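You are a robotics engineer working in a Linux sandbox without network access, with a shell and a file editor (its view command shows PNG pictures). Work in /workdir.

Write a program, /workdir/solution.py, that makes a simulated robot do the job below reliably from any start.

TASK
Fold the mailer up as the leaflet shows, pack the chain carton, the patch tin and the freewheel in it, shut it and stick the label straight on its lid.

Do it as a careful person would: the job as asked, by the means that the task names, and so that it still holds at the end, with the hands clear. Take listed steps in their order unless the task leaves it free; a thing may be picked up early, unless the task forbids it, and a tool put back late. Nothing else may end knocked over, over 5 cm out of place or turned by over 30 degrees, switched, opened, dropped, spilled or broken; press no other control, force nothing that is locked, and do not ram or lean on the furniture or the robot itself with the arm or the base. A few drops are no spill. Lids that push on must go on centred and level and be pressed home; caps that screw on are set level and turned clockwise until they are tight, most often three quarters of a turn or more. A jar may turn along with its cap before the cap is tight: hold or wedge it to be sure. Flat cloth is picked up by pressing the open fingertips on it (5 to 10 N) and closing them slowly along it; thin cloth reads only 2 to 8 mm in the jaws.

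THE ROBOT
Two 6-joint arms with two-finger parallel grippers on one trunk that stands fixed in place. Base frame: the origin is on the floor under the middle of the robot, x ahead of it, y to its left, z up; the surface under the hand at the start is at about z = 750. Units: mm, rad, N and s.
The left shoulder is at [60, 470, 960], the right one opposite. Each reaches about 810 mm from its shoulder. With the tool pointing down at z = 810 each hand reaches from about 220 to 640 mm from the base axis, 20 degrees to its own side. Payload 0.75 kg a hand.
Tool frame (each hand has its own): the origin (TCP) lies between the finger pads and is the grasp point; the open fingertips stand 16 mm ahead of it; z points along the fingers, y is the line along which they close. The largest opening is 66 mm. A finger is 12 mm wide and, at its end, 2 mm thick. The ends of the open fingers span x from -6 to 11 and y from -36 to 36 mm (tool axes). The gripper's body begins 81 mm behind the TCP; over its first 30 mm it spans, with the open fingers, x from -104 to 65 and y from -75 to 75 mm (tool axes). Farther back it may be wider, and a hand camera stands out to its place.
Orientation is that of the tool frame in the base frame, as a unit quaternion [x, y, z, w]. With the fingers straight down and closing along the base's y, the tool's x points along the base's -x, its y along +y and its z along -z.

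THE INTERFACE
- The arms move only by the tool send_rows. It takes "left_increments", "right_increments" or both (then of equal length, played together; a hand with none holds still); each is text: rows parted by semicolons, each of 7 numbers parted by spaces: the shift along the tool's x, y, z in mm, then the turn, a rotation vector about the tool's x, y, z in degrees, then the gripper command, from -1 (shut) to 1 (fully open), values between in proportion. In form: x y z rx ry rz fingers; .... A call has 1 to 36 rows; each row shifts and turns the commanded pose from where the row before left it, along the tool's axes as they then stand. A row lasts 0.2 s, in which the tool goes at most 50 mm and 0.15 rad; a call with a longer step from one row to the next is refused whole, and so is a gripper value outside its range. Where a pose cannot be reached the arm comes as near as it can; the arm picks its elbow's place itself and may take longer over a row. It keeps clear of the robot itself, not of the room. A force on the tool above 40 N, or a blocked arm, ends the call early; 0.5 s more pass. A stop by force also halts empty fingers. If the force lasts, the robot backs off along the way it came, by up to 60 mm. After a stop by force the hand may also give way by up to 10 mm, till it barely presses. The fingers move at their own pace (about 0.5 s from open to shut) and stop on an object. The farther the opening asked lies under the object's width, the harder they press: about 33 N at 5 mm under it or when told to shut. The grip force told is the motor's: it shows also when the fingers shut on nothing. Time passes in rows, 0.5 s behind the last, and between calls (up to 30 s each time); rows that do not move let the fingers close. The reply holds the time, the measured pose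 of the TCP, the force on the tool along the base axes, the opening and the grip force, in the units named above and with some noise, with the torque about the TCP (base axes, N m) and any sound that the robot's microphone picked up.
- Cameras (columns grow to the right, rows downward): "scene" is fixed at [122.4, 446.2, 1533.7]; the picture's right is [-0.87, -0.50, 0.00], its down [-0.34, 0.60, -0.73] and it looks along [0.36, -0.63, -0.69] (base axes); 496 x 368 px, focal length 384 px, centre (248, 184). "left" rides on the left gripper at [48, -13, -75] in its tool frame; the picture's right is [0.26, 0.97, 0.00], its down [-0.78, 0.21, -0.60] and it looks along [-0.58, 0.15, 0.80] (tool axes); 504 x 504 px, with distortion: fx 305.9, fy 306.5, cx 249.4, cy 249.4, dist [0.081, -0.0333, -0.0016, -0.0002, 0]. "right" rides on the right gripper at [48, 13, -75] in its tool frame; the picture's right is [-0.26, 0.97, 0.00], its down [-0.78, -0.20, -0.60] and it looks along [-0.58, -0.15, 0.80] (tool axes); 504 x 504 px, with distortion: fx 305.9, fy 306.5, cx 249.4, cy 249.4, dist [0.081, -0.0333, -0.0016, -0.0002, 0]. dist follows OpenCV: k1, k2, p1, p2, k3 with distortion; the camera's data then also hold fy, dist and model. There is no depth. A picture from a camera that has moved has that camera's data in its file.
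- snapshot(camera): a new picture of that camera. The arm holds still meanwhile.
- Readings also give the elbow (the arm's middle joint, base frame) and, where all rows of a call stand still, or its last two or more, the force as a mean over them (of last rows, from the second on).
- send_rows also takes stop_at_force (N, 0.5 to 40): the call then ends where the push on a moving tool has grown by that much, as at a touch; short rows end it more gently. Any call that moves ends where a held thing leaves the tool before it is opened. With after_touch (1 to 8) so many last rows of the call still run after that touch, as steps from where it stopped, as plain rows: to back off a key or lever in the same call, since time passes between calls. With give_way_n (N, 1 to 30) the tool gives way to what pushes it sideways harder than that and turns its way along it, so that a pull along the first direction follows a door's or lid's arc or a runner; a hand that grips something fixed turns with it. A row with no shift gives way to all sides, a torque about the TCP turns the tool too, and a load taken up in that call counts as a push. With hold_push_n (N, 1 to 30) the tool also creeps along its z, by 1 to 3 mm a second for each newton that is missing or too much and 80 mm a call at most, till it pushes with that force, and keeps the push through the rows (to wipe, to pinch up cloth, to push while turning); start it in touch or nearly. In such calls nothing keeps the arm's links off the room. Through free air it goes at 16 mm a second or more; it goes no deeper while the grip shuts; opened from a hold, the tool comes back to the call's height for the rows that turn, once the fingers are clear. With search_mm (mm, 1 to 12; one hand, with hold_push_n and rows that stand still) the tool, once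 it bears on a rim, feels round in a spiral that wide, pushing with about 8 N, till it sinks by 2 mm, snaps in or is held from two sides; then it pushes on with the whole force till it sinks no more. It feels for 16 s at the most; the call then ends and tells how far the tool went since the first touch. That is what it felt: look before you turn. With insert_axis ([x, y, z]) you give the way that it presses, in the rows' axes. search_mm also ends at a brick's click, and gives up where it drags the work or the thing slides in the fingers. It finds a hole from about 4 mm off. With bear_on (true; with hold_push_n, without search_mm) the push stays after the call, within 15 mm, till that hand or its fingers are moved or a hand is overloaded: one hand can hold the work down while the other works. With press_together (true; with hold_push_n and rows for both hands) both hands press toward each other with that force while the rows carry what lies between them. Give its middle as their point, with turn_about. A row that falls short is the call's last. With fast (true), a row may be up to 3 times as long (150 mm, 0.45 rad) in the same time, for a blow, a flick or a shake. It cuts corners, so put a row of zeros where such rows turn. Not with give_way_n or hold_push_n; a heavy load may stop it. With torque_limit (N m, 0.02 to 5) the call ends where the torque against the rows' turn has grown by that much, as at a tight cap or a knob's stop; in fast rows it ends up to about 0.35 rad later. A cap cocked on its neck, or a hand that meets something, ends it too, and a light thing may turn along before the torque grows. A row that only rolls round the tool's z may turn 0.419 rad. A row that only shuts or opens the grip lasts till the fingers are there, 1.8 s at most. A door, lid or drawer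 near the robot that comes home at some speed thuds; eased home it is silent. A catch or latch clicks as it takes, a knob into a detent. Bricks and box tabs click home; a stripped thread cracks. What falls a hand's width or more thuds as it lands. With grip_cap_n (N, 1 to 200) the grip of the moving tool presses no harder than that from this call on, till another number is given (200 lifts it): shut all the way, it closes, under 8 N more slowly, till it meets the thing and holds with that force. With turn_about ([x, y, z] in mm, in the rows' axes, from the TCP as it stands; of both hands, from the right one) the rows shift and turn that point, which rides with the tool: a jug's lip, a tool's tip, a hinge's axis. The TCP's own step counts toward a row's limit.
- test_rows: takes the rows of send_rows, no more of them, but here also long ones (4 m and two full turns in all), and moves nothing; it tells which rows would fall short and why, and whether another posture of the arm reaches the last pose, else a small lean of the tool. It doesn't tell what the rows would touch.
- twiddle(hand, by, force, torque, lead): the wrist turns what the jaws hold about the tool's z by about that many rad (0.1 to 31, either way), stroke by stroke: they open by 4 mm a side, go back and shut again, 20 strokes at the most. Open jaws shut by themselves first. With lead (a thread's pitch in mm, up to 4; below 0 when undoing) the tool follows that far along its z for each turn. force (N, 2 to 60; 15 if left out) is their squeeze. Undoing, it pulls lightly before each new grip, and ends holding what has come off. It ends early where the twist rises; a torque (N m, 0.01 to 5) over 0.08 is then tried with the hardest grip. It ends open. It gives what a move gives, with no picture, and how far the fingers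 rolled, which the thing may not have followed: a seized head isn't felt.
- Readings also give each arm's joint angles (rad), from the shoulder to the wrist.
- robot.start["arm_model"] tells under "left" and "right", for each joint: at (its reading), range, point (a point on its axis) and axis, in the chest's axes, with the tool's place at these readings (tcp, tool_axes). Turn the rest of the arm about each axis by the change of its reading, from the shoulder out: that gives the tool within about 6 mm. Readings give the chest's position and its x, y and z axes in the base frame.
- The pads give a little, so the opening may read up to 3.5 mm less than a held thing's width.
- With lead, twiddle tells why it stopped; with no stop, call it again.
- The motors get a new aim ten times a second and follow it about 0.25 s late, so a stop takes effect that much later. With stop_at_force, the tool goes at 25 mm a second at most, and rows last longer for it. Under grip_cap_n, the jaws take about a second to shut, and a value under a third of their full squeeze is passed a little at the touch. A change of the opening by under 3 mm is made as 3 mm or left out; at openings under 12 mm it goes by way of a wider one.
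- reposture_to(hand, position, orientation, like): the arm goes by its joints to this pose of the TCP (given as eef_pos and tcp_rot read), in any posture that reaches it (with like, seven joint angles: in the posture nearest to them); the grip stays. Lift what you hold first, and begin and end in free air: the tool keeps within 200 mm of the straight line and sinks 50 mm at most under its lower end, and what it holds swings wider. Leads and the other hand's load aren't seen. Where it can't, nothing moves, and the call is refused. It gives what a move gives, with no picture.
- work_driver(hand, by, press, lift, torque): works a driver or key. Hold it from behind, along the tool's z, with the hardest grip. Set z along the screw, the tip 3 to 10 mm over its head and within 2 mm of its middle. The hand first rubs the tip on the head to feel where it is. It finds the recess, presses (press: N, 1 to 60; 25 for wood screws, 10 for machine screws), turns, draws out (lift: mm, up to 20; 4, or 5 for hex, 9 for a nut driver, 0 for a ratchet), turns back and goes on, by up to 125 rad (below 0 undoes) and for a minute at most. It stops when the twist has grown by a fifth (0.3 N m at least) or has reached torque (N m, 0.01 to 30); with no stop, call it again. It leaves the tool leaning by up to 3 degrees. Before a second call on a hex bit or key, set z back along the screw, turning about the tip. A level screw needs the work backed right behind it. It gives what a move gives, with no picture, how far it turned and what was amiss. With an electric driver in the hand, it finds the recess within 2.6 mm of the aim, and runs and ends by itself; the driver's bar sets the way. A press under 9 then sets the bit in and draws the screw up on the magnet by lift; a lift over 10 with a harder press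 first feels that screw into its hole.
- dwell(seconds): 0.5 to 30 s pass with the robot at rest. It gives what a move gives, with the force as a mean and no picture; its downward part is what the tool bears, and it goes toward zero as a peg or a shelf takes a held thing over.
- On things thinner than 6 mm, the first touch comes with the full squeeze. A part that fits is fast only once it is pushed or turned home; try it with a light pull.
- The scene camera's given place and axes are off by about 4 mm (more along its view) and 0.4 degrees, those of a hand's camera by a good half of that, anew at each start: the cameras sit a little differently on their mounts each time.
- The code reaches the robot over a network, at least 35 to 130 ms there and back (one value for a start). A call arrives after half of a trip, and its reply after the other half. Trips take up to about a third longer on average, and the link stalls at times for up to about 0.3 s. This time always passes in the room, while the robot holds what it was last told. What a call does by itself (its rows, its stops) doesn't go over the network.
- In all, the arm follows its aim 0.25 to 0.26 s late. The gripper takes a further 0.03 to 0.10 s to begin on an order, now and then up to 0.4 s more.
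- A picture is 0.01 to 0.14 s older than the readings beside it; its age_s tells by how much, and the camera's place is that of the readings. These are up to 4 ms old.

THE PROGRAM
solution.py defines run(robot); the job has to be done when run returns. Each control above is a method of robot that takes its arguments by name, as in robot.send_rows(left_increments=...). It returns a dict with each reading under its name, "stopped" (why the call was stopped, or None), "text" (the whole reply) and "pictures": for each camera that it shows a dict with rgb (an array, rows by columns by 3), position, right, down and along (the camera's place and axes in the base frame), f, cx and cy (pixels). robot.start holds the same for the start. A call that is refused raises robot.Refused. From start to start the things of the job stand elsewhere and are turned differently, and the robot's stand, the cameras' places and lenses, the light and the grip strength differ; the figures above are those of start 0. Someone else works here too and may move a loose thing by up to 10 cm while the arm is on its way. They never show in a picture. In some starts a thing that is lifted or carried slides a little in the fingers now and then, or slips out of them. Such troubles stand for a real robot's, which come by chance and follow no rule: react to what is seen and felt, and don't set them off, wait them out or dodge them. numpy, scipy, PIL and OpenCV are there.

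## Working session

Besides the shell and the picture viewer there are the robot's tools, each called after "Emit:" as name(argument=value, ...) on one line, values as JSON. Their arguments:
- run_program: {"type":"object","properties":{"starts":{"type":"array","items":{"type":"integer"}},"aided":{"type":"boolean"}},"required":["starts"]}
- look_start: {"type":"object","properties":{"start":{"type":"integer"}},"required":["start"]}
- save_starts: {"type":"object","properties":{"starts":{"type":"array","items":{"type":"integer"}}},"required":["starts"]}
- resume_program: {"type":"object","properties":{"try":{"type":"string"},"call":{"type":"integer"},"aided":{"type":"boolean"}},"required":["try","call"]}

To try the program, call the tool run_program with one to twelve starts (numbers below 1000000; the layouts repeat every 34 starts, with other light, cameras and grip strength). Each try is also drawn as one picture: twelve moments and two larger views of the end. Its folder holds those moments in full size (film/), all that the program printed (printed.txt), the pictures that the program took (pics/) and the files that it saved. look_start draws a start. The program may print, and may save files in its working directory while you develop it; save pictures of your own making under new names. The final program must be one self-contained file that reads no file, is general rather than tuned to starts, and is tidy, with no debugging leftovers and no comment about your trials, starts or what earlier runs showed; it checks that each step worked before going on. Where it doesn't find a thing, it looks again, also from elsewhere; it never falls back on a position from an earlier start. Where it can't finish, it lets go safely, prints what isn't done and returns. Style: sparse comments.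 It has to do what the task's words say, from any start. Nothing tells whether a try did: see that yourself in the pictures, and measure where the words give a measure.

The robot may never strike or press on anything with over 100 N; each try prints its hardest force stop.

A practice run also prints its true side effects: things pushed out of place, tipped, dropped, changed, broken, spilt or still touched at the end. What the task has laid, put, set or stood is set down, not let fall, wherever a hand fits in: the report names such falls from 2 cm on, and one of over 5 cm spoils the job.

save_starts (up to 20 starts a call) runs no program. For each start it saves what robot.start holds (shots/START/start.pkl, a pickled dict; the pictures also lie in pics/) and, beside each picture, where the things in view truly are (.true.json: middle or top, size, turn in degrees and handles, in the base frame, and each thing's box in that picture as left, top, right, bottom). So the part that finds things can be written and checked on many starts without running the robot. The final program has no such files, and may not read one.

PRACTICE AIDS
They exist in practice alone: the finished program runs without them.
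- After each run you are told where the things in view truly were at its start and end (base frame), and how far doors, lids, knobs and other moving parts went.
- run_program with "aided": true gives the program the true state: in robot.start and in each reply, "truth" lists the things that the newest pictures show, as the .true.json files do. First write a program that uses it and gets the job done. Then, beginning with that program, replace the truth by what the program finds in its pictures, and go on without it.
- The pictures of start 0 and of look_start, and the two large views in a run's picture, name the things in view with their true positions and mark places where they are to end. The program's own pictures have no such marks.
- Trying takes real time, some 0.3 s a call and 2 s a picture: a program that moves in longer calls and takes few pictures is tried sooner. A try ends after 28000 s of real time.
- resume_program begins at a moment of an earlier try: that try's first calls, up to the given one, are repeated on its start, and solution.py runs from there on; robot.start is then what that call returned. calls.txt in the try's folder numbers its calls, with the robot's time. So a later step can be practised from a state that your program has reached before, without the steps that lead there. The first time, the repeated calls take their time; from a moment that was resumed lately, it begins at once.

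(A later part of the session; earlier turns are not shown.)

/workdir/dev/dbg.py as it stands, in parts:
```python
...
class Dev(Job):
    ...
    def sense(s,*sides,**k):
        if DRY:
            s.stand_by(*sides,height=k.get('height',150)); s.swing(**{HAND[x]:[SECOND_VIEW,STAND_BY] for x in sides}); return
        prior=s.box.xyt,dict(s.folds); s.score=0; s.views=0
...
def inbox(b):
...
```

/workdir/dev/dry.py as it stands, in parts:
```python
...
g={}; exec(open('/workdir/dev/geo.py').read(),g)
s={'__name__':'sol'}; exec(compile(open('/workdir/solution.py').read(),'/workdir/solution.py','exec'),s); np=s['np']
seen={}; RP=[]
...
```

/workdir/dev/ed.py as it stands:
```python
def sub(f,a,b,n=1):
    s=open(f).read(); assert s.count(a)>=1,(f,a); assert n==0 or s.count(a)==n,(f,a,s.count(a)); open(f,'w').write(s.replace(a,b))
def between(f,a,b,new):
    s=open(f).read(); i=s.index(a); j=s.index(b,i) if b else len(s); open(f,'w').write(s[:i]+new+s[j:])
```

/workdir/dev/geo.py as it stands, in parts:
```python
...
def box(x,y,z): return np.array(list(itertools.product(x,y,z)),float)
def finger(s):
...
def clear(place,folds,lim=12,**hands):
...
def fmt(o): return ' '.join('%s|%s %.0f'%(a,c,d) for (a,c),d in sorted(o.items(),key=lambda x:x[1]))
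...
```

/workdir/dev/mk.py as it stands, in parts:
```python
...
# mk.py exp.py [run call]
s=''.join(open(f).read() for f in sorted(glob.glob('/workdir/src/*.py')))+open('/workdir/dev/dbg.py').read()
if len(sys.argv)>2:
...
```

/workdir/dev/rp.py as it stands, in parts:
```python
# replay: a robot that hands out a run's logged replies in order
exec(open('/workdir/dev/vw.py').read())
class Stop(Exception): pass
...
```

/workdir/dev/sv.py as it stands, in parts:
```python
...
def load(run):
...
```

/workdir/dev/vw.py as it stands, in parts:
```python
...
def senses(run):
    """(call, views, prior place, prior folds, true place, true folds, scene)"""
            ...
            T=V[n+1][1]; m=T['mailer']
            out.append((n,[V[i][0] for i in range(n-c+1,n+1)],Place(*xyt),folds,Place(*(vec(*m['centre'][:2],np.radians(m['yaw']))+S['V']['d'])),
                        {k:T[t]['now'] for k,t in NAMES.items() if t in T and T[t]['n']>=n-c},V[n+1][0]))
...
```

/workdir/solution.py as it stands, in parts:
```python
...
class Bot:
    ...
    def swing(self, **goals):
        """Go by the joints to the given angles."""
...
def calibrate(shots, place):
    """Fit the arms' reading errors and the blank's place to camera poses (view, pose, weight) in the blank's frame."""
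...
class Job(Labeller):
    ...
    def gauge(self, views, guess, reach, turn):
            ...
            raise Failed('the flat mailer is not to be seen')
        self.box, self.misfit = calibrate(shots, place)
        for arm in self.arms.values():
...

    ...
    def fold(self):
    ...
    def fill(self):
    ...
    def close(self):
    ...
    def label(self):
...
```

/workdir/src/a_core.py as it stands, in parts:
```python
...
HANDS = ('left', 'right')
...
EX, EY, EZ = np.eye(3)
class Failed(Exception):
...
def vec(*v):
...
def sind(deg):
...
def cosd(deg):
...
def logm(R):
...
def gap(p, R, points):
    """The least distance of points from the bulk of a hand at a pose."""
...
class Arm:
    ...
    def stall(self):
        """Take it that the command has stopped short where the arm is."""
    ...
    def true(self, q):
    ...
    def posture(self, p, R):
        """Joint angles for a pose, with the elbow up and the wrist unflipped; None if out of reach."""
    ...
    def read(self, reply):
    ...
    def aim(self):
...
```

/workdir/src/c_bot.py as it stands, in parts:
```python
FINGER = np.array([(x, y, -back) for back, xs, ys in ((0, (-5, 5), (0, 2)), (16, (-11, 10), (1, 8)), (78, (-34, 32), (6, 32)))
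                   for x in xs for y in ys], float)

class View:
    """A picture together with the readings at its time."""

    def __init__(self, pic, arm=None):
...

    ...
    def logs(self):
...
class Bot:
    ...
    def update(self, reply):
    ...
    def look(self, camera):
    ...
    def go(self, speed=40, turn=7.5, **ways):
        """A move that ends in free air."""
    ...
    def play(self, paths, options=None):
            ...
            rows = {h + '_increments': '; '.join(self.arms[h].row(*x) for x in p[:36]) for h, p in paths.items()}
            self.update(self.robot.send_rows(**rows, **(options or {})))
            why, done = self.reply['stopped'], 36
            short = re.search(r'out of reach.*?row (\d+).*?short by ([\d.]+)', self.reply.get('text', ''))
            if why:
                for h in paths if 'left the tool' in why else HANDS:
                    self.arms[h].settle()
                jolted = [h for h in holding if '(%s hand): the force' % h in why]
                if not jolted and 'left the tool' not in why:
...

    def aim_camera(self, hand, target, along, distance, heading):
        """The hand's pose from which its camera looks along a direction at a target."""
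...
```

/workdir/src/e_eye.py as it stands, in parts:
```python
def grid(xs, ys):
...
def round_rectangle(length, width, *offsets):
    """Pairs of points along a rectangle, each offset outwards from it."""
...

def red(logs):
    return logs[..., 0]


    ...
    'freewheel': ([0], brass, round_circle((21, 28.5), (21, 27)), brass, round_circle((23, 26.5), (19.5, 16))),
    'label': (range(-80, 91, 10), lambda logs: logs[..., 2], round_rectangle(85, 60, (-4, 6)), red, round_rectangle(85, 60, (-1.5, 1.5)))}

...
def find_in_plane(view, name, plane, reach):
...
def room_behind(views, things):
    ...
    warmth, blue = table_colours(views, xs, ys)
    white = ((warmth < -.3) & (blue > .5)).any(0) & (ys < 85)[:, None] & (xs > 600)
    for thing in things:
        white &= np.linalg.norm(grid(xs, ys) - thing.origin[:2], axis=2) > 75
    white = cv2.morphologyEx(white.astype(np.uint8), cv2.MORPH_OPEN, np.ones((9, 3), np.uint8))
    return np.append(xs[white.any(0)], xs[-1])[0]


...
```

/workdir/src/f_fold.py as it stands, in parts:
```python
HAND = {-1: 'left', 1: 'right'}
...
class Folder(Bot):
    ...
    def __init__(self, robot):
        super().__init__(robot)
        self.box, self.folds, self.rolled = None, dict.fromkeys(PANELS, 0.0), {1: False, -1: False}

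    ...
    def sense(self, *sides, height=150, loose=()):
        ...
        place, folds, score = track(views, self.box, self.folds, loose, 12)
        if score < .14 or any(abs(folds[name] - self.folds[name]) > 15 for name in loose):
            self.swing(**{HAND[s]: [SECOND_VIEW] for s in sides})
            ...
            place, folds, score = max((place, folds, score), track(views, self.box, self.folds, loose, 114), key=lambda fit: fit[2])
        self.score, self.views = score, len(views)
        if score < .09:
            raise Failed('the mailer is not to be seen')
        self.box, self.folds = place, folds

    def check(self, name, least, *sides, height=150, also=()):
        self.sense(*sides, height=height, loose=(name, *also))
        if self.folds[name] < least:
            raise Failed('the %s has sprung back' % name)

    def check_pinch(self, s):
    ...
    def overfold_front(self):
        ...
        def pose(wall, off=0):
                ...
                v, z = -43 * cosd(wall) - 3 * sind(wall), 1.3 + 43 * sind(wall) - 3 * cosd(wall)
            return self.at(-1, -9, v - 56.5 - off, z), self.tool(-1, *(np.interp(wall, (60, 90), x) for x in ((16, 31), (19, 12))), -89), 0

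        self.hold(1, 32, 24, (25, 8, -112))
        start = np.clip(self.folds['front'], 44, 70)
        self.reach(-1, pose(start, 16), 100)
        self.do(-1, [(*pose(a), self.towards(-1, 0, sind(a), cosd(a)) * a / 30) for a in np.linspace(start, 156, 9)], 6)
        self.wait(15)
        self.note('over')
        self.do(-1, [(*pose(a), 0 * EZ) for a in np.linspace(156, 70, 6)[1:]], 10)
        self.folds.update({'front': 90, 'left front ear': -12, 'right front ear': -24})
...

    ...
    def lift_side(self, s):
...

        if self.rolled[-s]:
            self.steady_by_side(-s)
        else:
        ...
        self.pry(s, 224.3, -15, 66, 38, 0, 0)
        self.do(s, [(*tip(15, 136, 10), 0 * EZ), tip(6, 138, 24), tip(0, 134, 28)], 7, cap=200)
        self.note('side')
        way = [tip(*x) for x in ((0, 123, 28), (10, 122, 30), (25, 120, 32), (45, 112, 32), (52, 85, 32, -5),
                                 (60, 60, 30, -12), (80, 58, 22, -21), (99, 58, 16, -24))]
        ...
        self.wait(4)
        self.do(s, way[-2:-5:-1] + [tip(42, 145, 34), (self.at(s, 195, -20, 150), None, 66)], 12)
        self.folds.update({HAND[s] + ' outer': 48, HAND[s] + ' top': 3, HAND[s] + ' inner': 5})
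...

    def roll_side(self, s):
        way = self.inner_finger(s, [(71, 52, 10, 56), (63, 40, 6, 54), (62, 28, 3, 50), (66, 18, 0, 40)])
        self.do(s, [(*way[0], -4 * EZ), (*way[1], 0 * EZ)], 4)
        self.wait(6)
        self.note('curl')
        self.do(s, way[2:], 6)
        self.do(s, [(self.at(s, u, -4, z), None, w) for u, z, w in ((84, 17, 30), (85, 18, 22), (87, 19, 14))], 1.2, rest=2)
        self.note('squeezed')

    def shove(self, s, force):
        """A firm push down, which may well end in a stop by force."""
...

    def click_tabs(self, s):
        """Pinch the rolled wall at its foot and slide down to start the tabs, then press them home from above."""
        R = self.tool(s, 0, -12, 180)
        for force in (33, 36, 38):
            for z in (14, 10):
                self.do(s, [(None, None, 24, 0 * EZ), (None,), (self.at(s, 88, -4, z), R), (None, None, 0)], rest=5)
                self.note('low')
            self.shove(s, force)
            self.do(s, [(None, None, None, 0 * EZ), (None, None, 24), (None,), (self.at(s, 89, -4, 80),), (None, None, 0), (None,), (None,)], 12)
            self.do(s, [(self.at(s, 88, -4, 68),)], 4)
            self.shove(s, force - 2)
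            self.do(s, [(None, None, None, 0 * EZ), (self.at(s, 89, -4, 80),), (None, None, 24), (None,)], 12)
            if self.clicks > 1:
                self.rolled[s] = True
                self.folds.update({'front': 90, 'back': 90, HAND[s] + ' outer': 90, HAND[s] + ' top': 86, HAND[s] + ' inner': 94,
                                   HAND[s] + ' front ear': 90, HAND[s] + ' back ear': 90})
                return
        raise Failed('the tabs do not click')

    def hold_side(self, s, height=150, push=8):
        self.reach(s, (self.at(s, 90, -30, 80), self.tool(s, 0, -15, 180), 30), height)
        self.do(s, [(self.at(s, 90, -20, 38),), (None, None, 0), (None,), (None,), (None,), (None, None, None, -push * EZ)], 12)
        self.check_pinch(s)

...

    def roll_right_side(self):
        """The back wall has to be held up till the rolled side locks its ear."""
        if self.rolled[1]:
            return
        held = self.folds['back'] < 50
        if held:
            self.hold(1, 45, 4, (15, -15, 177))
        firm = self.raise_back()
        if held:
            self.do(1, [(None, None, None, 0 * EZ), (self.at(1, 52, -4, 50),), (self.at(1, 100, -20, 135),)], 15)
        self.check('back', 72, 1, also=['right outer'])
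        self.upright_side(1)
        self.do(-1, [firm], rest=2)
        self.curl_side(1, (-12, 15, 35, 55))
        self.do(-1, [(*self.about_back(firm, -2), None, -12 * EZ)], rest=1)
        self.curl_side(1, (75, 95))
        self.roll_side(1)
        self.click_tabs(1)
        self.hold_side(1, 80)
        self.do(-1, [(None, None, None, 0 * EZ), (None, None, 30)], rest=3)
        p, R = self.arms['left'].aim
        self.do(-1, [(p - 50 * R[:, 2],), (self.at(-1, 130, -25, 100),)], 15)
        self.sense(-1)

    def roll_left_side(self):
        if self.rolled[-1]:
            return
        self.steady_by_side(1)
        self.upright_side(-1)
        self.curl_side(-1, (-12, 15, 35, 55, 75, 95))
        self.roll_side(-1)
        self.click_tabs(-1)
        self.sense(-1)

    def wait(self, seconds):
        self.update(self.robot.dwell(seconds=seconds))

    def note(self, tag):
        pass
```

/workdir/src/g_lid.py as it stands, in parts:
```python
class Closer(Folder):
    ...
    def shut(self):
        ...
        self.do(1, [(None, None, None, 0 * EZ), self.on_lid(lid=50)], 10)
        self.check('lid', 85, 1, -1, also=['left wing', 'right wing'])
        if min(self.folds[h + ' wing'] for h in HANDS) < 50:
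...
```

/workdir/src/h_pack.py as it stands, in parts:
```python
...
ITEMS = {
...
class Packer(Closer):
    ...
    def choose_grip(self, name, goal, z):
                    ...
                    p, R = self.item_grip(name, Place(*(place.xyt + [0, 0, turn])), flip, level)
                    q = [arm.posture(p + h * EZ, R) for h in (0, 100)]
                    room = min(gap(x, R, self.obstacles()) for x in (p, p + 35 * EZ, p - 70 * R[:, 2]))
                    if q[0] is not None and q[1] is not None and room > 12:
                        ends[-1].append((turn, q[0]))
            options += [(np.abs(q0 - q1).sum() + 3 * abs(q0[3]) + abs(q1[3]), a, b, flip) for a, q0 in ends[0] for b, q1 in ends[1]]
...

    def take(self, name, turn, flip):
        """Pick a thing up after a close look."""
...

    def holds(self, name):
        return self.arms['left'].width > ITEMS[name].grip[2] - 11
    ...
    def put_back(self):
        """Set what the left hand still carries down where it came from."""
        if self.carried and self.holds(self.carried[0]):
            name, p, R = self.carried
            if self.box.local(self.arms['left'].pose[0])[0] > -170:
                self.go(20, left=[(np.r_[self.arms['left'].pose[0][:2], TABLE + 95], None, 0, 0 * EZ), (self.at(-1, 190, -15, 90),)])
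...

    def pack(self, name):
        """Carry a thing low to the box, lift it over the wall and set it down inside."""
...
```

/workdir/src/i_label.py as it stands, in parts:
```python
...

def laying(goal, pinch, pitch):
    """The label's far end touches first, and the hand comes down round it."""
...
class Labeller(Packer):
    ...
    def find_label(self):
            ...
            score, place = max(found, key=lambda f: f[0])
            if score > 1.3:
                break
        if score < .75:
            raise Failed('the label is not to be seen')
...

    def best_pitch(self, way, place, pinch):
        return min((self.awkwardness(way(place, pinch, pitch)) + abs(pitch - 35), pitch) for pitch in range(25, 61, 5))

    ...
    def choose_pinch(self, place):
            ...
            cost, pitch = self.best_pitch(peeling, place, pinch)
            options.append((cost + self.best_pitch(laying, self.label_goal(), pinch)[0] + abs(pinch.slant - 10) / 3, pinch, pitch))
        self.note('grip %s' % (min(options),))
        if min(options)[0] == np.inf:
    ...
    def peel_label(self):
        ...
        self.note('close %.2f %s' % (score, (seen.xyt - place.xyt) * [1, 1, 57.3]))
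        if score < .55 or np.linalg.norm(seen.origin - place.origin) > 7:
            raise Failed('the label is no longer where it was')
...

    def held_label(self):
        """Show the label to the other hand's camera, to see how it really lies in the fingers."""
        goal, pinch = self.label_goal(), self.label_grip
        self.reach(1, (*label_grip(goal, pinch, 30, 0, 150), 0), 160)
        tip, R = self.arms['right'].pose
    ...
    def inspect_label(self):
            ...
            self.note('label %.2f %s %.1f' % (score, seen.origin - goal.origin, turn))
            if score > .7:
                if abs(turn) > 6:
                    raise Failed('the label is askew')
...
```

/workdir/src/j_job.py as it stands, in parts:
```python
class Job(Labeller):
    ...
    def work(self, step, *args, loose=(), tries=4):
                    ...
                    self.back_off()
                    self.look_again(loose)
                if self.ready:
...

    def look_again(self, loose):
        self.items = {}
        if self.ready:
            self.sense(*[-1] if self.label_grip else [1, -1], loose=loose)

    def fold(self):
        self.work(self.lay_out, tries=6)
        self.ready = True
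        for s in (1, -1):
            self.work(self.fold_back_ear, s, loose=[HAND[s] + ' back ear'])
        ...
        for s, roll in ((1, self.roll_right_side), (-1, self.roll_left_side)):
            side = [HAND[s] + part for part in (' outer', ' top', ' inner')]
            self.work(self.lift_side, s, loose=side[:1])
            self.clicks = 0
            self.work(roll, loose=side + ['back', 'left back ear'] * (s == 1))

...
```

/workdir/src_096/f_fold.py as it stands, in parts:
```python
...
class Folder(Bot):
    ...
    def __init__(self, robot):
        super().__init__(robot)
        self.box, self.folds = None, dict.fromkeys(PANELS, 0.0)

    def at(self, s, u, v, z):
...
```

```bash
cd /workdir && cat > tmp/p.py <<'E'
exec(open('dev/ed.py').read())
F='src/f_fold.py'
sub(F,'''            return self.at(-1, -9, v - 56.5 - off, z), self.tool(-1, *(np.interp(wall, (60, 90), x) for x in ((16, 31), (19, 12))), -89), 0

        self.hold(1, 32, 24, (25, 8, -112))
        start = np.clip(self.folds['front'], 44, 70)''','''            return self.at(-1, -9, v - 56.5 - off, z), self.tool(-1, *(np.interp(wall, (60, 97), x) for x in ((23, 31), (19, 12), (5, -89)))), 0

        self.hold(1, 55, 26, (25, 0, -85))
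        start = np.clip(self.folds['front'], 48, 70)''')
sub(F,"for a in np.linspace(start, 156, 9)], 6)","for a in np.linspace(start, 156, 13)], 6)")
sub(F,"for a in np.linspace(156, 70, 6)[1:]], 10)","for a in (139, 122, 105, 97)] + [(pose(70)[0],)], 10)")
sub(F,"(self.at(1, 52, -4, 50),), (self.at(1, 100, -20, 135),)","(self.at(1, 52, 3, 50),), (self.at(1, 100, -16, 135),)")
sub(F,"> 15 for name in loose","> 12 for name in loose")
# side swing: rise while pushing in
sub(F,"""tip(6, 138, 24), tip(0, 134, 28)], 7, cap=200)""","""tip(6, 138, 24), tip(0, 134, lean)], 7, cap=200)""")
sub(F,"""((0, 123, 28), (10, 122, 30), (25, 120, 32),""","""((0, 127, lean), (4, 124, lean), (11, 121, lean), (25, 120, 32),""")
sub(F,"way[-2:-5:-1] + [tip(42, 145, 34)","way[-2:-5:-1] + [tip(42, 145, 34)")
sub(F,"""        if self.rolled[-s]:
            self.steady_by_side(-s)""","""        lean = 28 if s == 1 else 35
        if self.rolled[-s]:
            self.steady_by_side(-s)""")
# stage memory
sub(F,"self.box, self.folds, self.rolled = None, dict.fromkeys(PANELS, 0.0), {1: False, -1: False}",
      "self.box, self.folds = None, dict.fromkeys(PANELS, 0.0)\n        self.squeezed, self.rolled = {1: False, -1: False}, {1: False, -1: False}")
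sub(F,"""        self.do(s, [(self.at(s, u, -4, z), None, w) for u, z, w in ((84, 17, 30), (85, 18, 22), (87, 19, 14))], 1.2, rest=2)
""","""        self.do(s, [(self.at(s, u, -4, z), None, w) for u, z, w in ((84, 17, 30), (85, 18, 22), (87, 19, 14))], 1.2, rest=2)
        self.squeezed[s] = True
        self.folds.update({HAND[s] + ' outer': 90, HAND[s] + ' top': 72, HAND[s] + ' inner': 108, HAND[s] + ' front ear': 90, HAND[s] + ' back ear': 90})
""")
between(F,"    def click_tabs(","    def hold_side",'''    def click_tabs(self, s):
        """Pinch the rolled wall at its foot and slide down to start the tabs, then press them home from above."""
        R = self.tool(s, 0, -12, 180)
        if np.linalg.norm(self.arms[HAND[s]].aim[0] - self.at(s, 88, -4, 20)) > 20:
            self.reach(s, (self.at(s, 88, -4, 80), R, 34), 150)
            self.do(s, [(self.at(s, 88, -4, 45),), (self.at(s, 88, -4, 25), None, 24)], 8)
        for force in (33, 36, 38):
            for z in (14, 10):
                self.do(s, [(None, None, 24, 0 * EZ), (None,), (self.at(s, 88, -4, z), R), (None, None, 0)], rest=5)
                self.note('low')
            self.check_pinch(s)
            self.shove(s, force)
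            self.do(s, [(None, None, None, 0 * EZ), (None, None, 24), (None,), (self.at(s, 89, -4, 80),), (None, None, 0), (None,), (None,)], 12)
            self.do(s, [(self.at(s, 88, -4, 68),)], 4)
            self.shove(s, force - 2)
            self.do(s, [(None, None, None, 0 * EZ), (self.at(s, 89, -4, 80),), (None, None, 24), (None,)], 12)
            if self.clicks > 1:
                self.rolled[s] = True
                self.folds.update({'front': 90, 'back': 90, HAND[s] + ' top': 86, HAND[s] + ' inner': 94})
                return
        raise Failed('the tabs do not click')

''')
between(F,"    def roll_right_side(","    def wait(",'''    def roll_right_side(self):
        """The back wall has to be held up till the rolled side locks its ear."""
        if self.rolled[1]:
            return
        held = self.folds['back'] < 50
        if held:
            self.hold(1, 45, 4, (15, -15, 177))
        firm = self.raise_back()
        if held:
            self.do(1, [(None, None, None, 0 * EZ), (self.at(1, 52, 3, 50),), (self.at(1, 100, -16, 135),)], 15)
        if not self.squeezed[1]:
            self.check('back', 72, 1, also=['right outer'])
            self.upright_side(1)
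            self.do(-1, [firm], rest=2)
            self.curl_side(1, (-12, 15, 35, 55))
        self.do(-1, [(*self.about_back(firm, -2), None, -12 * EZ)], rest=1)
        if not self.squeezed[1]:
            self.curl_side(1, (75, 95))
            self.roll_side(1)
        self.click_tabs(1)
        self.hold_side(1, 80)
        self.do(-1, [(None, None, None, 0 * EZ), (None, None, 30)], rest=3)
        p, R = self.arms['left'].aim
        self.do(-1, [(p - 50 * R[:, 2],), (self.at(-1, 130, -25, 100),)], 15)
        self.sense(-1)

    def roll_left_side(self):
        if self.rolled[-1]:
            return
        self.steady_by_side(1)
        if not self.squeezed[-1]:
            self.upright_side(-1)
            self.curl_side(-1, (-12, 15, 35, 55, 75, 95))
            self.roll_side(-1)
        self.click_tabs(-1)
        self.sense(-1)

''')
J='src/j_job.py'
sub(J,"""            side = [HAND[s] + part for part in (' outer', ' top', ' inner')]
            self.work(self.lift_side, s, loose=side[:1])
            self.clicks = 0
            self.work(roll, loose=side + ['back', 'left back ear'] * (s == 1))""","""            self.work(self.lift_side, s, loose=[HAND[s] + ' outer'])
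            self.clicks = 0
            self.work(roll, loose=['back', 'left back ear'] * (s == 1))""")
E
python tmp/p.py; python dev/mk.py dev/e52.py; python dev/dry.py 19 327 -25 -90 | cut -c1-150; python dev/dry.py 19 350 -25 -90 | cut -c1-150; python tmp/t18.py | tail -5
```

```text
DRY t(b.fold_back_ear,1) | self.reach(s, (p + 12 * EZ, self.t -> l:cam|r:rail 10
DRY t(b.fold_back_ear,-1) | self.reach(s, (p + 12 * EZ, self.t -> l:rail|r:cam 11
DRY t(b.raise_front) | self.do(-1, [(*self.on_ear(-1, FRO -> l:f-|slab 3
DRY t(b.overfold_front) | self.reach(-1, pose(start, 16), 10 -> l:f+|front -1
DRY t(b.roll_right_side) | self.do(s, [(p,), (None, None, Non -> r:d405|slab 4 r:rail|right inner 4
DRY t(b.roll_right_side) | self.do(-1, [(*self.about_back(gri -> r:d405|slab 4 r:rail|right inner 4 l:rail|r:rail 11
DRY t(b.roll_right_side) | self.do(1, [(None, None, None, 0 * -> l:cam|left wing 1 l:cam|lid 2 r:d405|slab 4
DRY t(b.roll_right_side) | self.check('back', 72, 1, also=['r -> l:cam|left wing 1 l:cam|lid 2
DRY t(b.roll_right_side) | self.do(-1, [firm], rest=2) -> l:cam|left wing 4 l:cam|lid 5
DRY t(b.roll_right_side) | self.reach(s, (self.at(s, 90, -30, -> l:cam|left wing -1 l:cam|lid 0
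DRY t(b.roll_right_side) | self.do(-1, [(p - 50 * R[:, 2],),  -> l:cam|left wing 3 l:cam|lid 3
DRY t(b.shut) | self.do(s, [(*self.side_grip(s, 'l -> l:rail|left wing -1
DRY t(b.fold_back_ear,1) | self.reach(s, (p + 12 * EZ, self.t -> l:cam|r:rail 9
DRY t(b.fold_back_ear,-1) | self.reach(s, (p + 12 * EZ, self.t -> l:rail|r:cam 10
DRY t(b.overfold_front) | self.reach(-1, pose(start, 16), 10 -> l:f+|front -1
DRY t(b.roll_right_side) | self.do(s, [(p,), (None, None, Non -> r:rail|right inner 4
DRY t(b.roll_right_side) | self.do(-1, [(*self.about_back(gri -> r:rail|right inner 4 l:rail|r:rail 11
DRY t(b.shut) | self.do(s, [(*self.side_grip(s, 'l -> l:rail|left wing -1
roll_right_side) reach(s, way[0], 150) [ 315. -327.  789.] [ 359. -234.  833.]
roll_right_side) do(s, way[1:], 7) [ 318. -317.  793.] [ 359. -230.  833.]
shut) do(s, [(p - 90 * R[:, 2], [ 337. -274.  824.] [ 381. -248.  833.]
8 [340.0, -441.0] -17.0 ['lift_side,1) do(s, [(*tip(15, 136, 1 23']
17 [442.0, -330.0] -33.0 ['fold_back_ear,1) do(s, [(*pose(8, 8) 17', 'fold_back_ear,1) do(s, [(*pose(-1),  20', 'fold_back_ear,1) do(s, [(None, None, 24', 'fold_front_ear,-1) reach(s, (p + 12  7', 'fold_front_ear,-1) do(s, [(p,), (Non 2', 'fold_front_ear,-1) reach(s, (*poses[ 2', 'fold_front_ear,-1) do(s, [(None, Non 2', 'fold_front_ear,-1) do(s, poses[1:],  2', 'fold_front_ear,-1) do(s, [self.on_ea 2', 'fold_front_ear,-1) check(name, 72, 1 2', 'lift_side,1) do(s, [(*tip(15, 136, 1 16', 'lift_side,1) do(s, way, 5) 18', 'shut) do(s, [(p,)] + [self.behi 20']
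```

```bash
cd /workdir && cat > tmp/p.py <<'E'
exec(open('dev/ed.py').read())
F='src/f_fold.py'
sub(F,'''        if np.linalg.norm(self.arms[HAND[s]].aim[0] - self.at(s, 88, -4, 20)) > 20:
            self.reach(s, (self.at(s, 88, -4, 80), R, 34), 150)
            self.do(s, [(self.at(s, 88, -4, 45),), (self.at(s, 88, -4, 25), None, 24)], 8)
''','')
sub(F,'''    def roll_side(self, s):
        way = self.inner_finger(s, [(71, 52, 10, 56), (63, 40, 6, 54), (62, 28, 3, 50), (66, 18, 0, 40)])
        self.do(s, [(*way[0], -4 * EZ), (*way[1], 0 * EZ)], 4)
''','''    def regain_side(self, s):
        """A rolled wall that was let go springs half open: push it upright and bring the inner finger down on it."""
        way = [self.finger(s, u, -2, z, self.tool(s, out, -12, 180), w) for u, z, out, w in (
            (150, 42, 32, 60), (134, 38, 32, 60), (120, 46, 30, 54), (106, 51, 27, 48), (94, 52, 22, 42), (94, 52, 8, 40), (95, 42, 4, 40))]
        self.reach(s, way[0], 150)
        self.do(s, way[1:], 4)
        self.note('regained')

    def roll_side(self, s):
        way = self.inner_finger(s, [(71, 52, 10, 56), (63, 40, 6, 54), (62, 28, 3, 50), (66, 18, 0, 40)])
        self.do(s, [(*way[0], -4 * EZ), (*way[1], 0 * EZ)][self.squeezed[s]:], 4)
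''')
between(F,"        if not self.squeezed[1]:\n            self.check(","        self.click_tabs(1)",'''        self.check('back', 72, 1, also=['right outer'])
        if self.squeezed[1]:
            self.regain_side(1)
        else:
            self.upright_side(1)
            self.do(-1, [firm], rest=2)
            self.curl_side(1, (-12, 15, 35, 55))
            self.do(-1, [(*self.about_back(firm, -2), None, -12 * EZ)], rest=1)
            self.curl_side(1, (75, 95))
        self.roll_side(1)
''')
sub(F,'''        if not self.squeezed[-1]:
            self.upright_side(-1)
            self.curl_side(-1, (-12, 15, 35, 55, 75, 95))
            self.roll_side(-1)
''','''        if self.squeezed[-1]:
            self.regain_side(-1)
        else:
            self.upright_side(-1)
            self.curl_side(-1, (-12, 15, 35, 55, 75, 95))
        self.roll_side(-1)
''')
sub(F,'''        if self.squeezed[1]:
            self.regain_side(1)
''','''        if self.squeezed[1]:
            self.do(-1, [(*self.about_back(firm, -1), None, -15 * EZ)], rest=2)
            self.regain_side(1)
''')
sub('src/j_job.py',"loose=['back', 'left back ear'] * (s == 1))","loose=[HAND[s] + ' outer'] + ['back', 'left back ear'] * (s == 1))")

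# packing
H='src/h_pack.py'
sub(H,'''                    q = [arm.posture(p + h * EZ, R) for h in (0, 100)]
                    room = min(gap(x, R, self.obstacles()) for x in (p, p + 35 * EZ, p - 70 * R[:, 2]))
                    if q[0] is not None and q[1] is not None and room > 12:
''','''                    q = [arm.posture(x, R) for x in (p, p + 100 * EZ, p - 70 * R[:, 2] + 50 * EZ)]
                    room = min(gap(x, R, self.obstacles()) for x in (p, p + 35 * EZ, p - 70 * R[:, 2]))
                    if all(x is not None for x in q) and room > 12 and (p + OPEN_FINGERS @ R.T)[:, 0].min() > 184:
''')
sub('src/c_bot.py','''

class View:''','''OPEN_FINGERS = np.vstack([(FINGER + 33 * EY) * [1, s, 1] for s in (-1, 1)])


class View:''')
between(H,"    def take(self","    def holds(",'''    def close_look(self, name, place):
        score, seen = find_pattern(self.look('left'), name, ITEMS[name].size[2], place, 30)
        change = (seen.xyt[2] - place.xyt[2] + np.pi / 2) % np.pi - np.pi / 2
        self.note('close %.2f %s' % (score, (seen.xyt - place.xyt) * [1, 1, 57.3]))
        if score < .6 or abs(change) > .3:
            raise Failed('the %s is no longer where it was' % name)
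        return Place(*seen.xyt[:2], place.xyt[2] + change)

    def take(self, name, turn, flip):
        """Pick a thing up after two close looks."""
        width, place = ITEMS[name].grip[2], Place(*(self.items[name].xyt + [0, 0, turn]))
        p, R = self.item_grip(name, place, flip)
        self.reach(-1, (p - 70 * R[:, 2], R, 66), 110, self.obstacles())
        place = self.close_look(name, place)
        p, R = self.item_grip(name, place, flip)
        self.go(15, left=[(p + 28 * EZ, R, 66)])
        if np.linalg.norm(self.close_look(name, place).origin - place.origin) > 6:
            raise Failed('the %s is no longer where it was' % name)
        self.do(-1, [(None, None, min(width + 20, 66)), (None,), (p + 6 * EZ,), (p,), (None, None, None, -3 * EZ), (None, None, 0, 0 * EZ)], 8, rest=5)
        self.note('gripped')
        if not self.holds(name) or self.arms['left'].width > width + 5:
            raise Failed('the %s is not in the fingers' % name)
        self.carried = name, p, R
        self.do(-1, [(p + 15 * EZ,)], 8, rest=2)
        self.check_grip(name)

''')
sub(H,'''    def pack(self, name):''','''    def look_inside(self):
        """Count as packed what shows in the box, on its floor or on the other things."""
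        self.reach(-1, (*self.aim_camera('left', self.at(1, 0, 0, 20), self.towards(1, .1, .15, -1), 250, self.towards(1, .8, -.6, 0)), 66), 190)
        view = self.look('left')
        for name, item in ITEMS.items():
            score, place = max((find_pattern(view, name, z + CARD + item.size[2], self.box, 60) for z in (0, 17, 34)), key=lambda f: f[0])
            self.note('inside %s %.2f %s' % (name, score, self.box.local(place.origin)))
            if score > .6 and abs(self.box.local(place.origin)[1]) < 40 and name not in self.packed:
                self.packed.append(name)
        self.stand_by(-1, height=190)

    def pack(self, name):''')
J='src/j_job.py'
sub(J,'''            self.sense(*[-1] if self.label_grip else [1, -1], loose=loose)
''','''            self.sense(*[-1] if self.label_grip else [1, -1], loose=loose)
        if self.rolled[-1] and self.folds['lid'] < -12 and len(self.packed) < len(ITEMS):
            self.look_inside()
        elif self.ready and not self.rolled[-1] and attempt > 1:
            self.clear_table(self.spot)
''')
sub(J,"def look_again(self, loose):","def look_again(self, loose, attempt):")
sub(J,"self.look_again(loose)","self.look_again(loose, attempt)")
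E
python tmp/p.py; cat > tmp/t27.py <<'E'
exec(open('/workdir/dev/geo.py').read())
S=start(19)
class R0: start=S
b=Packer(R0); b.box=Place(350,-25,-np.pi/2)
F={'front':90,'back':90,'lid':-30,**{h+' '+n:a for h in HANDS for n,a in (('outer',90),('top',86),('inner',94),('front ear',90),('back ear',90))}}
for al in ((0,0,-1),(.1,.15,-1),(.1,-.1,-1),(.2,0,-1)):
  for hd in range(0,360,45):
    p,R=b.aim_camera('left',b.at(1,0,0,20),b.towards(1,*al),230,b.towards(1,cosd(hd),sind(hd),0)); q=b.arms['left'].posture(p,R)
    if q is not None: print(al,hd,b.box.local(p),q.round(2),fmt(clear(b.box,F,40,left=(p,R,66),right=(*b.arms['right'].true(vec(*STAND_BY))[:2],66)))[:70])
E
python tmp/t27.py
```

```text
(0, 0, -1) 135 [ 12.03 -12.59 150.57] [0.84 0.82 0.91 0.65 1.4  1.25] l:d405|flap -13 l:d405|lid 11 l:d405|left wing 16 l:mount|flap 23
(0, 0, -1) 180 [ 17.41  -0.4  150.57] [0.92 0.53 1.45 0.58 0.72 1.87] 
(0, 0, -1) 225 [ 12.59  12.03 150.57] [ 1.1   0.48  1.53 -0.37  0.55 -2.83] 
(0, 0, -1) 270 [  0.4   17.41 150.57] [ 1.23  0.69  1.16 -0.67  1.15 -1.93] 
(0.1, 0.15, -1) 90 [-12.99 -36.49 145.9 ] [0.91 1.03 0.48 0.46 1.85 0.71] l:d405|flap 2 l:d405|lid 29
(0.1, 0.15, -1) 135 [ -0.75 -31.78 147.83] [0.87 0.61 1.3  0.67 1.1  1.06] l:d405|flap 13 l:d405|lid 22 l:d405|left wing 27
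(0.1, 0.15, -1) 180 [  4.48 -19.92 150.13] [0.96 0.41 1.71 0.77 0.44 1.6 ] 
(0.1, 0.15, -1) 225 [ -0.37  -7.51 151.51] [ 1.16  0.39  1.77 -0.98  0.36 -2.21] 
(0.1, 0.15, -1) 270 [-12.71  -2.06 151.1 ] [ 1.3   0.58  1.44 -0.9   1.01 -1.6 ] 
(0.1, 0.15, -1) 315 [-24.95  -6.77 149.17] [ 1.28  0.91  0.78 -0.66  1.66 -1.26] 
(0.1, -0.1, -1) 135 [ -1.02   0.46 151.72] [0.77 0.84 0.95 0.79 1.43 1.14] l:d405|flap -15 l:mount|flap -2 l:d405|lid 9 l:d405|left wing 11 l:mou
(0.1, -0.1, -1) 180 [  4.4   12.7  151.04] [0.83 0.54 1.49 0.83 0.76 1.67] l:rail|flap 34 l:f-|flap 38 l:f-|lid 38 l:d405|left wing 38
(0.1, -0.1, -1) 270 [-12.36  30.25 147.61] [ 1.15  0.61  1.27 -0.54  1.01 -1.99] 
(0.2, 0, -1) 90 [-26.   -17.41 147.96] [0.82 1.14 0.33 0.63 1.95 0.66] l:d405|flap -33 l:mount|flap 4 l:d405|lid 24 l:mount|lid 39
(0.2, 0, -1) 135 [-13.93 -12.71 150.37] [0.76 0.68 1.25 0.84 1.23 0.93] l:d405|flap 4 l:d405|left wing 7 l:d405|lid 12 l:mount|flap 18 l:mount
(0.2, 0, -1) 180 [ -8.54  -0.4  151.45] [0.84 0.44 1.7  1.08 0.59 1.34] 
(0.2, 0, -1) 225 [-13.38  12.15 150.48] [ 1.04  0.37  1.79 -0.41  0.21 -2.71] 
(0.2, 0, -1) 270 [-25.22  17.41 148.11] [ 1.19  0.51  1.5  -0.73  0.84 -1.73] 
(0.2, 0, -1) 315 [-37.28  12.71 145.7 ] [ 1.19  0.81  0.91 -0.51  1.52 -1.34] 
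```

```bash
cd /workdir && cat tmp/o1.txt tmp/o2.txt | grep END | cut -c1-40; cat > tmp/p.py <<'E'
exec(open('dev/ed.py').read())
sub('src/h_pack.py',"self.aim_camera('left', self.at(1, 0, 0, 20), self.towards(1, .1, .15, -1), 250, self.towards(1, .8, -.6, 0))","self.aim_camera('left', self.at(-1, 65, -5, 20), -EZ, 230, self.towards(-1, 1, 0, 0))")
sub('src/e_eye.py',"""lambda logs: logs[..., 2], round_rectangle(85, 60, (-4, 6)), red, round_rectangle(85, 60, (-1.5, 1.5)))}""","""white, round_rectangle(85, 60, (-4, 6)), bright, round_rectangle(85, 60, (-1.5, 1.5)))}""")
sub('src/e_eye.py',"""def red(logs):""","""def white(logs):
    return 2.5 * logs[..., 2]


def bright(logs):
    return 2 * logs[..., 0]


def red(logs):""")
sub('src/e_eye.py',"""    white = ((warmth < -.3) & (blue > .5)).any(0) & (ys < 85)[:, None] & (xs > 600)
    for thing in things:
        white &= np.linalg.norm(grid(xs, ys) - thing.origin[:2], axis=2) > 75
    white = cv2.morphologyEx(white.astype(np.uint8), cv2.MORPH_OPEN, np.ones((9, 3), np.uint8))
    return np.append(xs[white.any(0)], xs[-1])[0]""","""    paper = ((warmth < -.3) & (blue > .5)).any(0) & (ys < 85)[:, None] & (xs > 600)
    for thing in things:
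        paper &= np.linalg.norm(grid(xs, ys) - thing.origin[:2], axis=2) > 75
    paper = cv2.morphologyEx(paper.astype(np.uint8), cv2.MORPH_OPEN, np.ones((9, 3), np.uint8))
    return np.append(xs[paper.any(0)], xs[-1])[0]""")
E
python tmp/p.py; cat > tmp/t28.py <<'E'
exec(open('/workdir/dev/rp.py').read())
def mk(t):
    v=View(t[0]); v.__dict__.update(free=t[2],logs=t[3]); v.__class__=type('V',(View,),{'pose':t[1]}); return v
for f in sorted(glob.glob('tmp/rp_*/rec.pkl')):
    R=pickle.load(open(f,'rb')); by={}
    for i,t,plane,reach,out in R:
        if reach<100 and (i not in by or out[0]>by[i][4][0]): by[i]=(i,t,plane,reach,out)
    for i,t,plane,reach,out in by.values():
        v=mk(t); s,(o,A)=find_in_plane(v,'label',plane,reach)
        fp=[find_in_plane(v,'label',(plane[0]+plane[1]@vec(*d,0),plane[1]),reach)[0] for d in ((120,0),(-120,0),(0,110),(0,-110))]
        print(f[7:-8],i,reach,'old %.2f new %.2f'%(out[0],s),(o-out[1][0]).round(1),'%.1f'%np.degrees(logm(out[1][1].T@A)[2]),'fp',np.round(fp,2))
E
python tmp/t28.py
```

```text
END 529 1455.8 [372 -39 751 y-90 t0] BW9
END 557 1557.1 [371 -28 751 y-91 t0] BW9
END 491 1304.8 [359 -38 751 y-87 t0] BW9
END 463 1253.5 [350 -28 751 y-91 t0] BW9
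END 536 1460.0 [354 -37 751 y-88 t0] BW9
097_start1 495 24 old 1.17 new 1.44 [0. 0. 0.] 0.0 fp [0 0 0 0]
097_start1 509 24 old 1.20 new 1.60 [-0.2 -0.   0.1] 0.0 fp [0 0 0 0]
097_start1 529 45 old 0.79 new 1.31 [0. 0. 0.] 0.0 fp [0 0 0 0]
097_start10 506 24 old 1.50 new 1.55 [0. 0. 0.] -2.0 fp [0 0 0 0]
097_start10 516 24 old 1.05 new 1.53 [0. 0. 0.] 0.0 fp [0 0 0 0]
097_start10 536 45 old 0.85 new 1.31 [0. 0. 0.] 0.0 fp [0.   0.65 0.62 0.  ]
097_start22 455 24 old 0.87 new 1.26 [ 0.2 -0.7  0. ] 0.0 fp [0 0 0 0]
097_start22 467 24 old 0.84 new 1.28 [ 0.9 -0.4  0. ] 0.0 fp [0 0 0 0]
097_start22 479 24 old 0.89 new 1.29 [ 0.9 -0.4  0. ] 0.0 fp [0 0 0 0]
097_start22 491 24 old 0.85 new 1.27 [ 0.9 -0.4  0. ] 0.0 fp [0 0 0 0]
097_start9 528 24 old 1.27 new 1.53 [ 0.6 -0.4  0. ] 0.0 fp [0 0 0 0]
097_start9 537 24 old 1.22 new 1.59 [-0.2  0.   0.1] 0.0 fp [0 0 0 0]
097_start9 557 45 old 0.75 new 1.24 [0.  0.1 0. ] -0.0 fp [0 0 0 0]
```

```bash
cd /workdir && cat > tmp/p.py <<'E'
exec(open('dev/ed.py').read())
I='src/i_label.py'
sub(I,"if score > 1.3:","if score > 1.6:")
sub(I,"if score < .75:","if score < 1.2:")
sub(I,"if score < .55 or np","if score < .8 or np")
sub(I,"            if score > .7:\n","            if score > .85:\n")
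sub(I,'''def laying(goal''','''def showing(goal, pinch, pitch):
    return [label_grip(goal, pinch, pitch, 0, z) for z in (150, 165)]


def laying(goal''')
sub(I,'''    def best_pitch(self, way, place, pinch):
        return min((self.awkwardness(way(place, pinch, pitch)) + abs(pitch - 35), pitch)''','''    def best_pitch(self, way, place, pinch, liked=35):
        return min((self.awkwardness(way(place, pinch, pitch)) + abs(pitch - liked), pitch)''')
sub(I,'''            options.append((cost + self.best_pitch(laying, self.label_goal(), pinch)[0] + abs(pinch.slant - 10) / 3, pinch, pitch))
''','''            cost += sum(self.best_pitch(way, self.label_goal(), pinch)[0] for way in (showing, laying))
            options.append((cost + abs(pinch.slant - 10) / 3, pinch, pitch))
''')
sub(I,"self.reach(1, (*label_grip(goal, pinch, 30, 0, 150), 0), 160)","self.reach(1, (*showing(goal, pinch, self.best_pitch(showing, goal, pinch, 30)[1])[0], 0), 160)")
for f in (I,'src/j_job.py'):
    s=open(f).read().replace('self.label_grip','self.label_pinch'); open(f,'w').write(s)
sub(I,"self.wall, self.label_pinch, self.label_laid = None, None, False","self.wall, self.label_pinch, self.label_way, self.label_laid = None, None, None, False")
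sub(I,"        self.label_pinch = pinch\n","        self.label_pinch, self.label_way = pinch, way\n")
sub(I,'''    def held_label(self):''','''    def return_label(self):
        self.reach(1, (*self.label_way[-1], 0), 160)
        self.do(1, self.label_way[-2:0:-1] + [(None, None, 14), (None,), (None,), self.label_way[0]], 5)
        self.label_pinch = None

    def held_label(self):''')
C='src/c_bot.py'
sub(C,'''            self.update(self.robot.send_rows(**rows, **(options or {})))
            why, done''','''            try:
                self.update(self.robot.send_rows(**rows, **(options or {})))
            except self.robot.Refused as refusal:
                for h in paths:
                    self.arms[h].stall()
                raise Failed(refusal)
            why, done''')
J='src/j_job.py'
open(J,'a').write('''
    def give_up(self):
        with suppress(Exception):
            if self.label_pinch:
                self.return_label()
        self.label_pinch = None
        with suppress(Exception):
            self.put_back()
        with suppress(Exception):
            self.back_off()


def run(robot):
    job = Job(robot)
    stages = {'folded': job.fold, 'packed': job.fill, 'shut': job.close, 'labelled': job.label}
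    for name, stage in list(stages.items()):
        try:
            stage()
        except Exception as trouble:
            job.give_up()
            print('Stopped, as %s. Not done: the mailer is not %s.' % (trouble, ', not '.join(stages)))
            return
        del stages[name]
    print('The mailer is folded, packed, shut and labelled.')
''')
sub('src/h_pack.py','''        if self.carried and self.holds(self.carried[0]):
            name, p, R = self.carried
''','''        if self.carried and self.holds(self.carried[0]):
            name, p, R = self.carried
''')
E
python tmp/p.py; cat > tmp/t29.py <<'E'
exec(open('/workdir/dev/rp.py').read())
for run in ('097_start8','097_start22','097_start1','097_start9','097_start10'):
    for n,views,p0,f0,pt,ft,scene in senses(run):
        if f0['lid']>80 and n<(430 if run[-2:]!='t8' and run[-2:]!='22' else 999)+100:
            E=[Edges(v) for v in views]; pl,f,sc=track(views,p0,f0,['lid'],12); o=''
            for h in HANDS:
                base=outline_score(E,pl,{**f,h+' wing':89}); g=[outline_score(E,pl,{**f,h+' wing':a})-base for a in range(-15,50,3)]
                o+=' %s %.1f@%d'%(h,max(g),-15+3*np.argmax(g))
            print(run,n,len(views),f['lid'],o)
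        elif run=='097_start8' and f0['lid']<-20 and f0['right wing']==0:
            E=[Edges(v) for v in views]; pl,f,sc=track(views,p0,f0,['lid'],12)
            print('  true wings',n,len(views),[round(outline_score(E,pl,f)-outline_score(E,pl,{**f,h+' wing':170}),1) for h in HANDS])
E
timeout 500 python tmp/t29.py
```

```text
Traceback (most recent call last):
  File "/workdir/tmp/t29.py", line 3, in <module>
    for n,views,p0,f0,pt,ft,scene in senses(run):
                                     ~~~~~~^^^^^
  File "<string>", line 34, in senses
KeyError: 271
```

```bash
cd /workdir && python - <<'E'
exec(open('dev/ed.py').read())
sub('dev/vw.py',"[V[i][0] for i in range(n-c+1,n+1)]","[V[i][0] for i in sorted(V) if i<=n and V[i][0].arm][-c:]")
E
timeout 550 python tmp/t29.py
```

```text
  true wings 301 2 [np.float64(36.5), np.float64(39.8)]
  true wings 317 1 [np.float64(14.4), np.float64(26.8)]
  true wings 332 2 [np.float64(34.0), np.float64(36.2)]
  true wings 341 1 [np.float64(13.4), np.float64(30.5)]
  true wings 356 2 [np.float64(31.3), np.float64(40.4)]
  true wings 365 1 [np.float64(13.0), np.float64(31.3)]
  true wings 379 2 [np.float64(34.8), np.float64(40.8)]
097_start8 435 4 93  left -10.8@33 right 0.3@9
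097_start8 445 4 93  left -10.7@33 right 0.2@9
097_start8 458 2 94  left 0.2@24 right 3.8@9
097_start8 470 2 94  left 1.2@24 right 4.6@9
097_start8 476 2 93  left 0.9@24 right 3.1@12
097_start8 488 2 93  left 0.5@21 right 4.5@9
097_start8 494 2 93  left 0.8@24 right 5.0@9
097_start8 506 2 93  left 0.5@24 right 3.9@9
097_start22 448 4 93  left -5.6@33 right -5.7@0
097_start22 460 2 94  left 2.4@12 right -0.7@6
097_start22 472 2 94  left 1.4@12 right 2.0@9
097_start22 484 2 93  left 2.3@12 right 0.2@-6
097_start1 475 4 92  left -7.4@33 right -4.6@12
097_start1 488 2 94  left 1.1@24 right -1.1@9
097_start1 500 1 94  left 2.3@21 right 1.7@9
097_start1 505 1 95  left -0.3@3 right 1.8@9
097_start1 526 2 94  left 1.0@27 right 1.5@9
097_start9 508 4 92  left -6.2@30 right -3.1@9
097_start9 521 2 94  left 2.8@15 right 0.7@9
097_start10 487 2 94  left 0.4@12 right 0.3@9
097_start10 500 2 94  left 1.7@24 right -0.7@9
097_start10 511 1 96  left 0.9@30 right 0.1@15
```

```bash
cd /workdir && cat > tmp/p.py <<'E'
exec(open('dev/ed.py').read())
F='src/f_fold.py'
sub(F,"        self.box, self.folds = place, folds\n","        self.box, self.folds = place, folds\n        return views\n")
sub(F,'''        self.sense(*sides, height=height, loose=(name, *also))
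        if self.folds[name] < least:
            raise Failed('the %s has sprung back' % name)
''','''        views = self.sense(*sides, height=height, loose=(name, *also))
        if self.folds[name] < least:
            raise Failed('the %s has sprung back' % name)
        return views
''')
between('src/g_lid.py',"        self.check('lid', 85",None,'''        edges = [Edges(view) for view in self.check('lid', 85, 1, -1)]
        self.folds.update({'left wing': 89, 'right wing': 89})
        for h, angle in product(HANDS, range(-15, 50, 4)):
            if outline_score(edges, self.box, {**self.folds, h + ' wing': angle}) > outline_score(edges, self.box, self.folds) + 14:
                raise Failed('a wing of the lid sticks out')
''')
sub('dev/dbg.py',"            s.stand_by(*sides,height=k.get('height',150)); s.swing(**{HAND[x]:[SECOND_VIEW,STAND_BY] for x in sides}); return","            s.stand_by(*sides,height=k.get('height',150)); s.swing(**{HAND[x]:[SECOND_VIEW,STAND_BY] for x in sides}); return []")
E
python tmp/p.py; cat > dev/e54.py <<'E'
QUIET=()
@guarded
def run(b,robot,V):
    done=set()
    def once(k):
        if k in done: return False
        done.add(k); return True
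    old=Dev.click_tabs
    def click_tabs(s,x):
        if once(('c',x)): raise Failed('injected')
        old(s,x)
    Dev.click_tabs=click_tabs
    put=Dev.put
    def put2(s,name,p,rise,highest=99):
        if highest<99 and name=='freewheel' and once('drop'):
            s.do(-1,[(None,None,40),(None,),(None,),(None,None,0),(None,),(None,)],rest=2)
        put(s,name,p,rise,highest)
    Dev.put=put2
    b.fold()
    b.fill()
    b.look_inside(); inbox(b)
    b.close()
    b.label()
E
cat > dev/final.py <<'E'
import glob,re,py_compile
s=''.join(open(f).read() for f in sorted(glob.glob('/workdir/src/*.py')))
s=s.replace('''

    def note(self, tag):
        pass
''','\n')
s=re.sub(r'(?m)^ *self\.note\(.*\)\n','',s)
s=s.replace("        self.score, self.views = score, len(views)\n","").replace("self.box, self.misfit = calibrate(shots, place)","self.box = calibrate(shots, place)[0]")
assert 'note' not in s
open('/workdir/solution.py','w').write(s); py_compile.compile('/workdir/solution.py',doraise=True); print(s.count('\n'),'lines')
E
python dev/final.py; python -m pyflakes solution.py 2>&1 | head; python dev/mk.py dev/e52.py; python dev/dry.py 19 350 -25 -90 | cut -c1-150;  python dev/mk.py dev/e54.py
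```

```text
1906 lines
python3.13: No module named pyflakes
DRY t(b.fold_back_ear,1) | self.reach(s, (p + 12 * EZ, self.t -> l:cam|r:rail 9
DRY t(b.fold_back_ear,-1) | self.reach(s, (p + 12 * EZ, self.t -> l:rail|r:cam 10
DRY t(b.overfold_front) | self.reach(-1, pose(start, 16), 10 -> l:f+|front -1
DRY t(b.roll_right_side) | self.do(s, [(p,), (None, None, Non -> r:rail|right inner 4
DRY t(b.roll_right_side) | self.do(-1, [(*self.about_back(gri -> r:rail|right inner 4 l:rail|r:rail 11
DRY t(b.shut) | self.do(s, [(*self.side_grip(s, 'l -> l:rail|left wing -1
```

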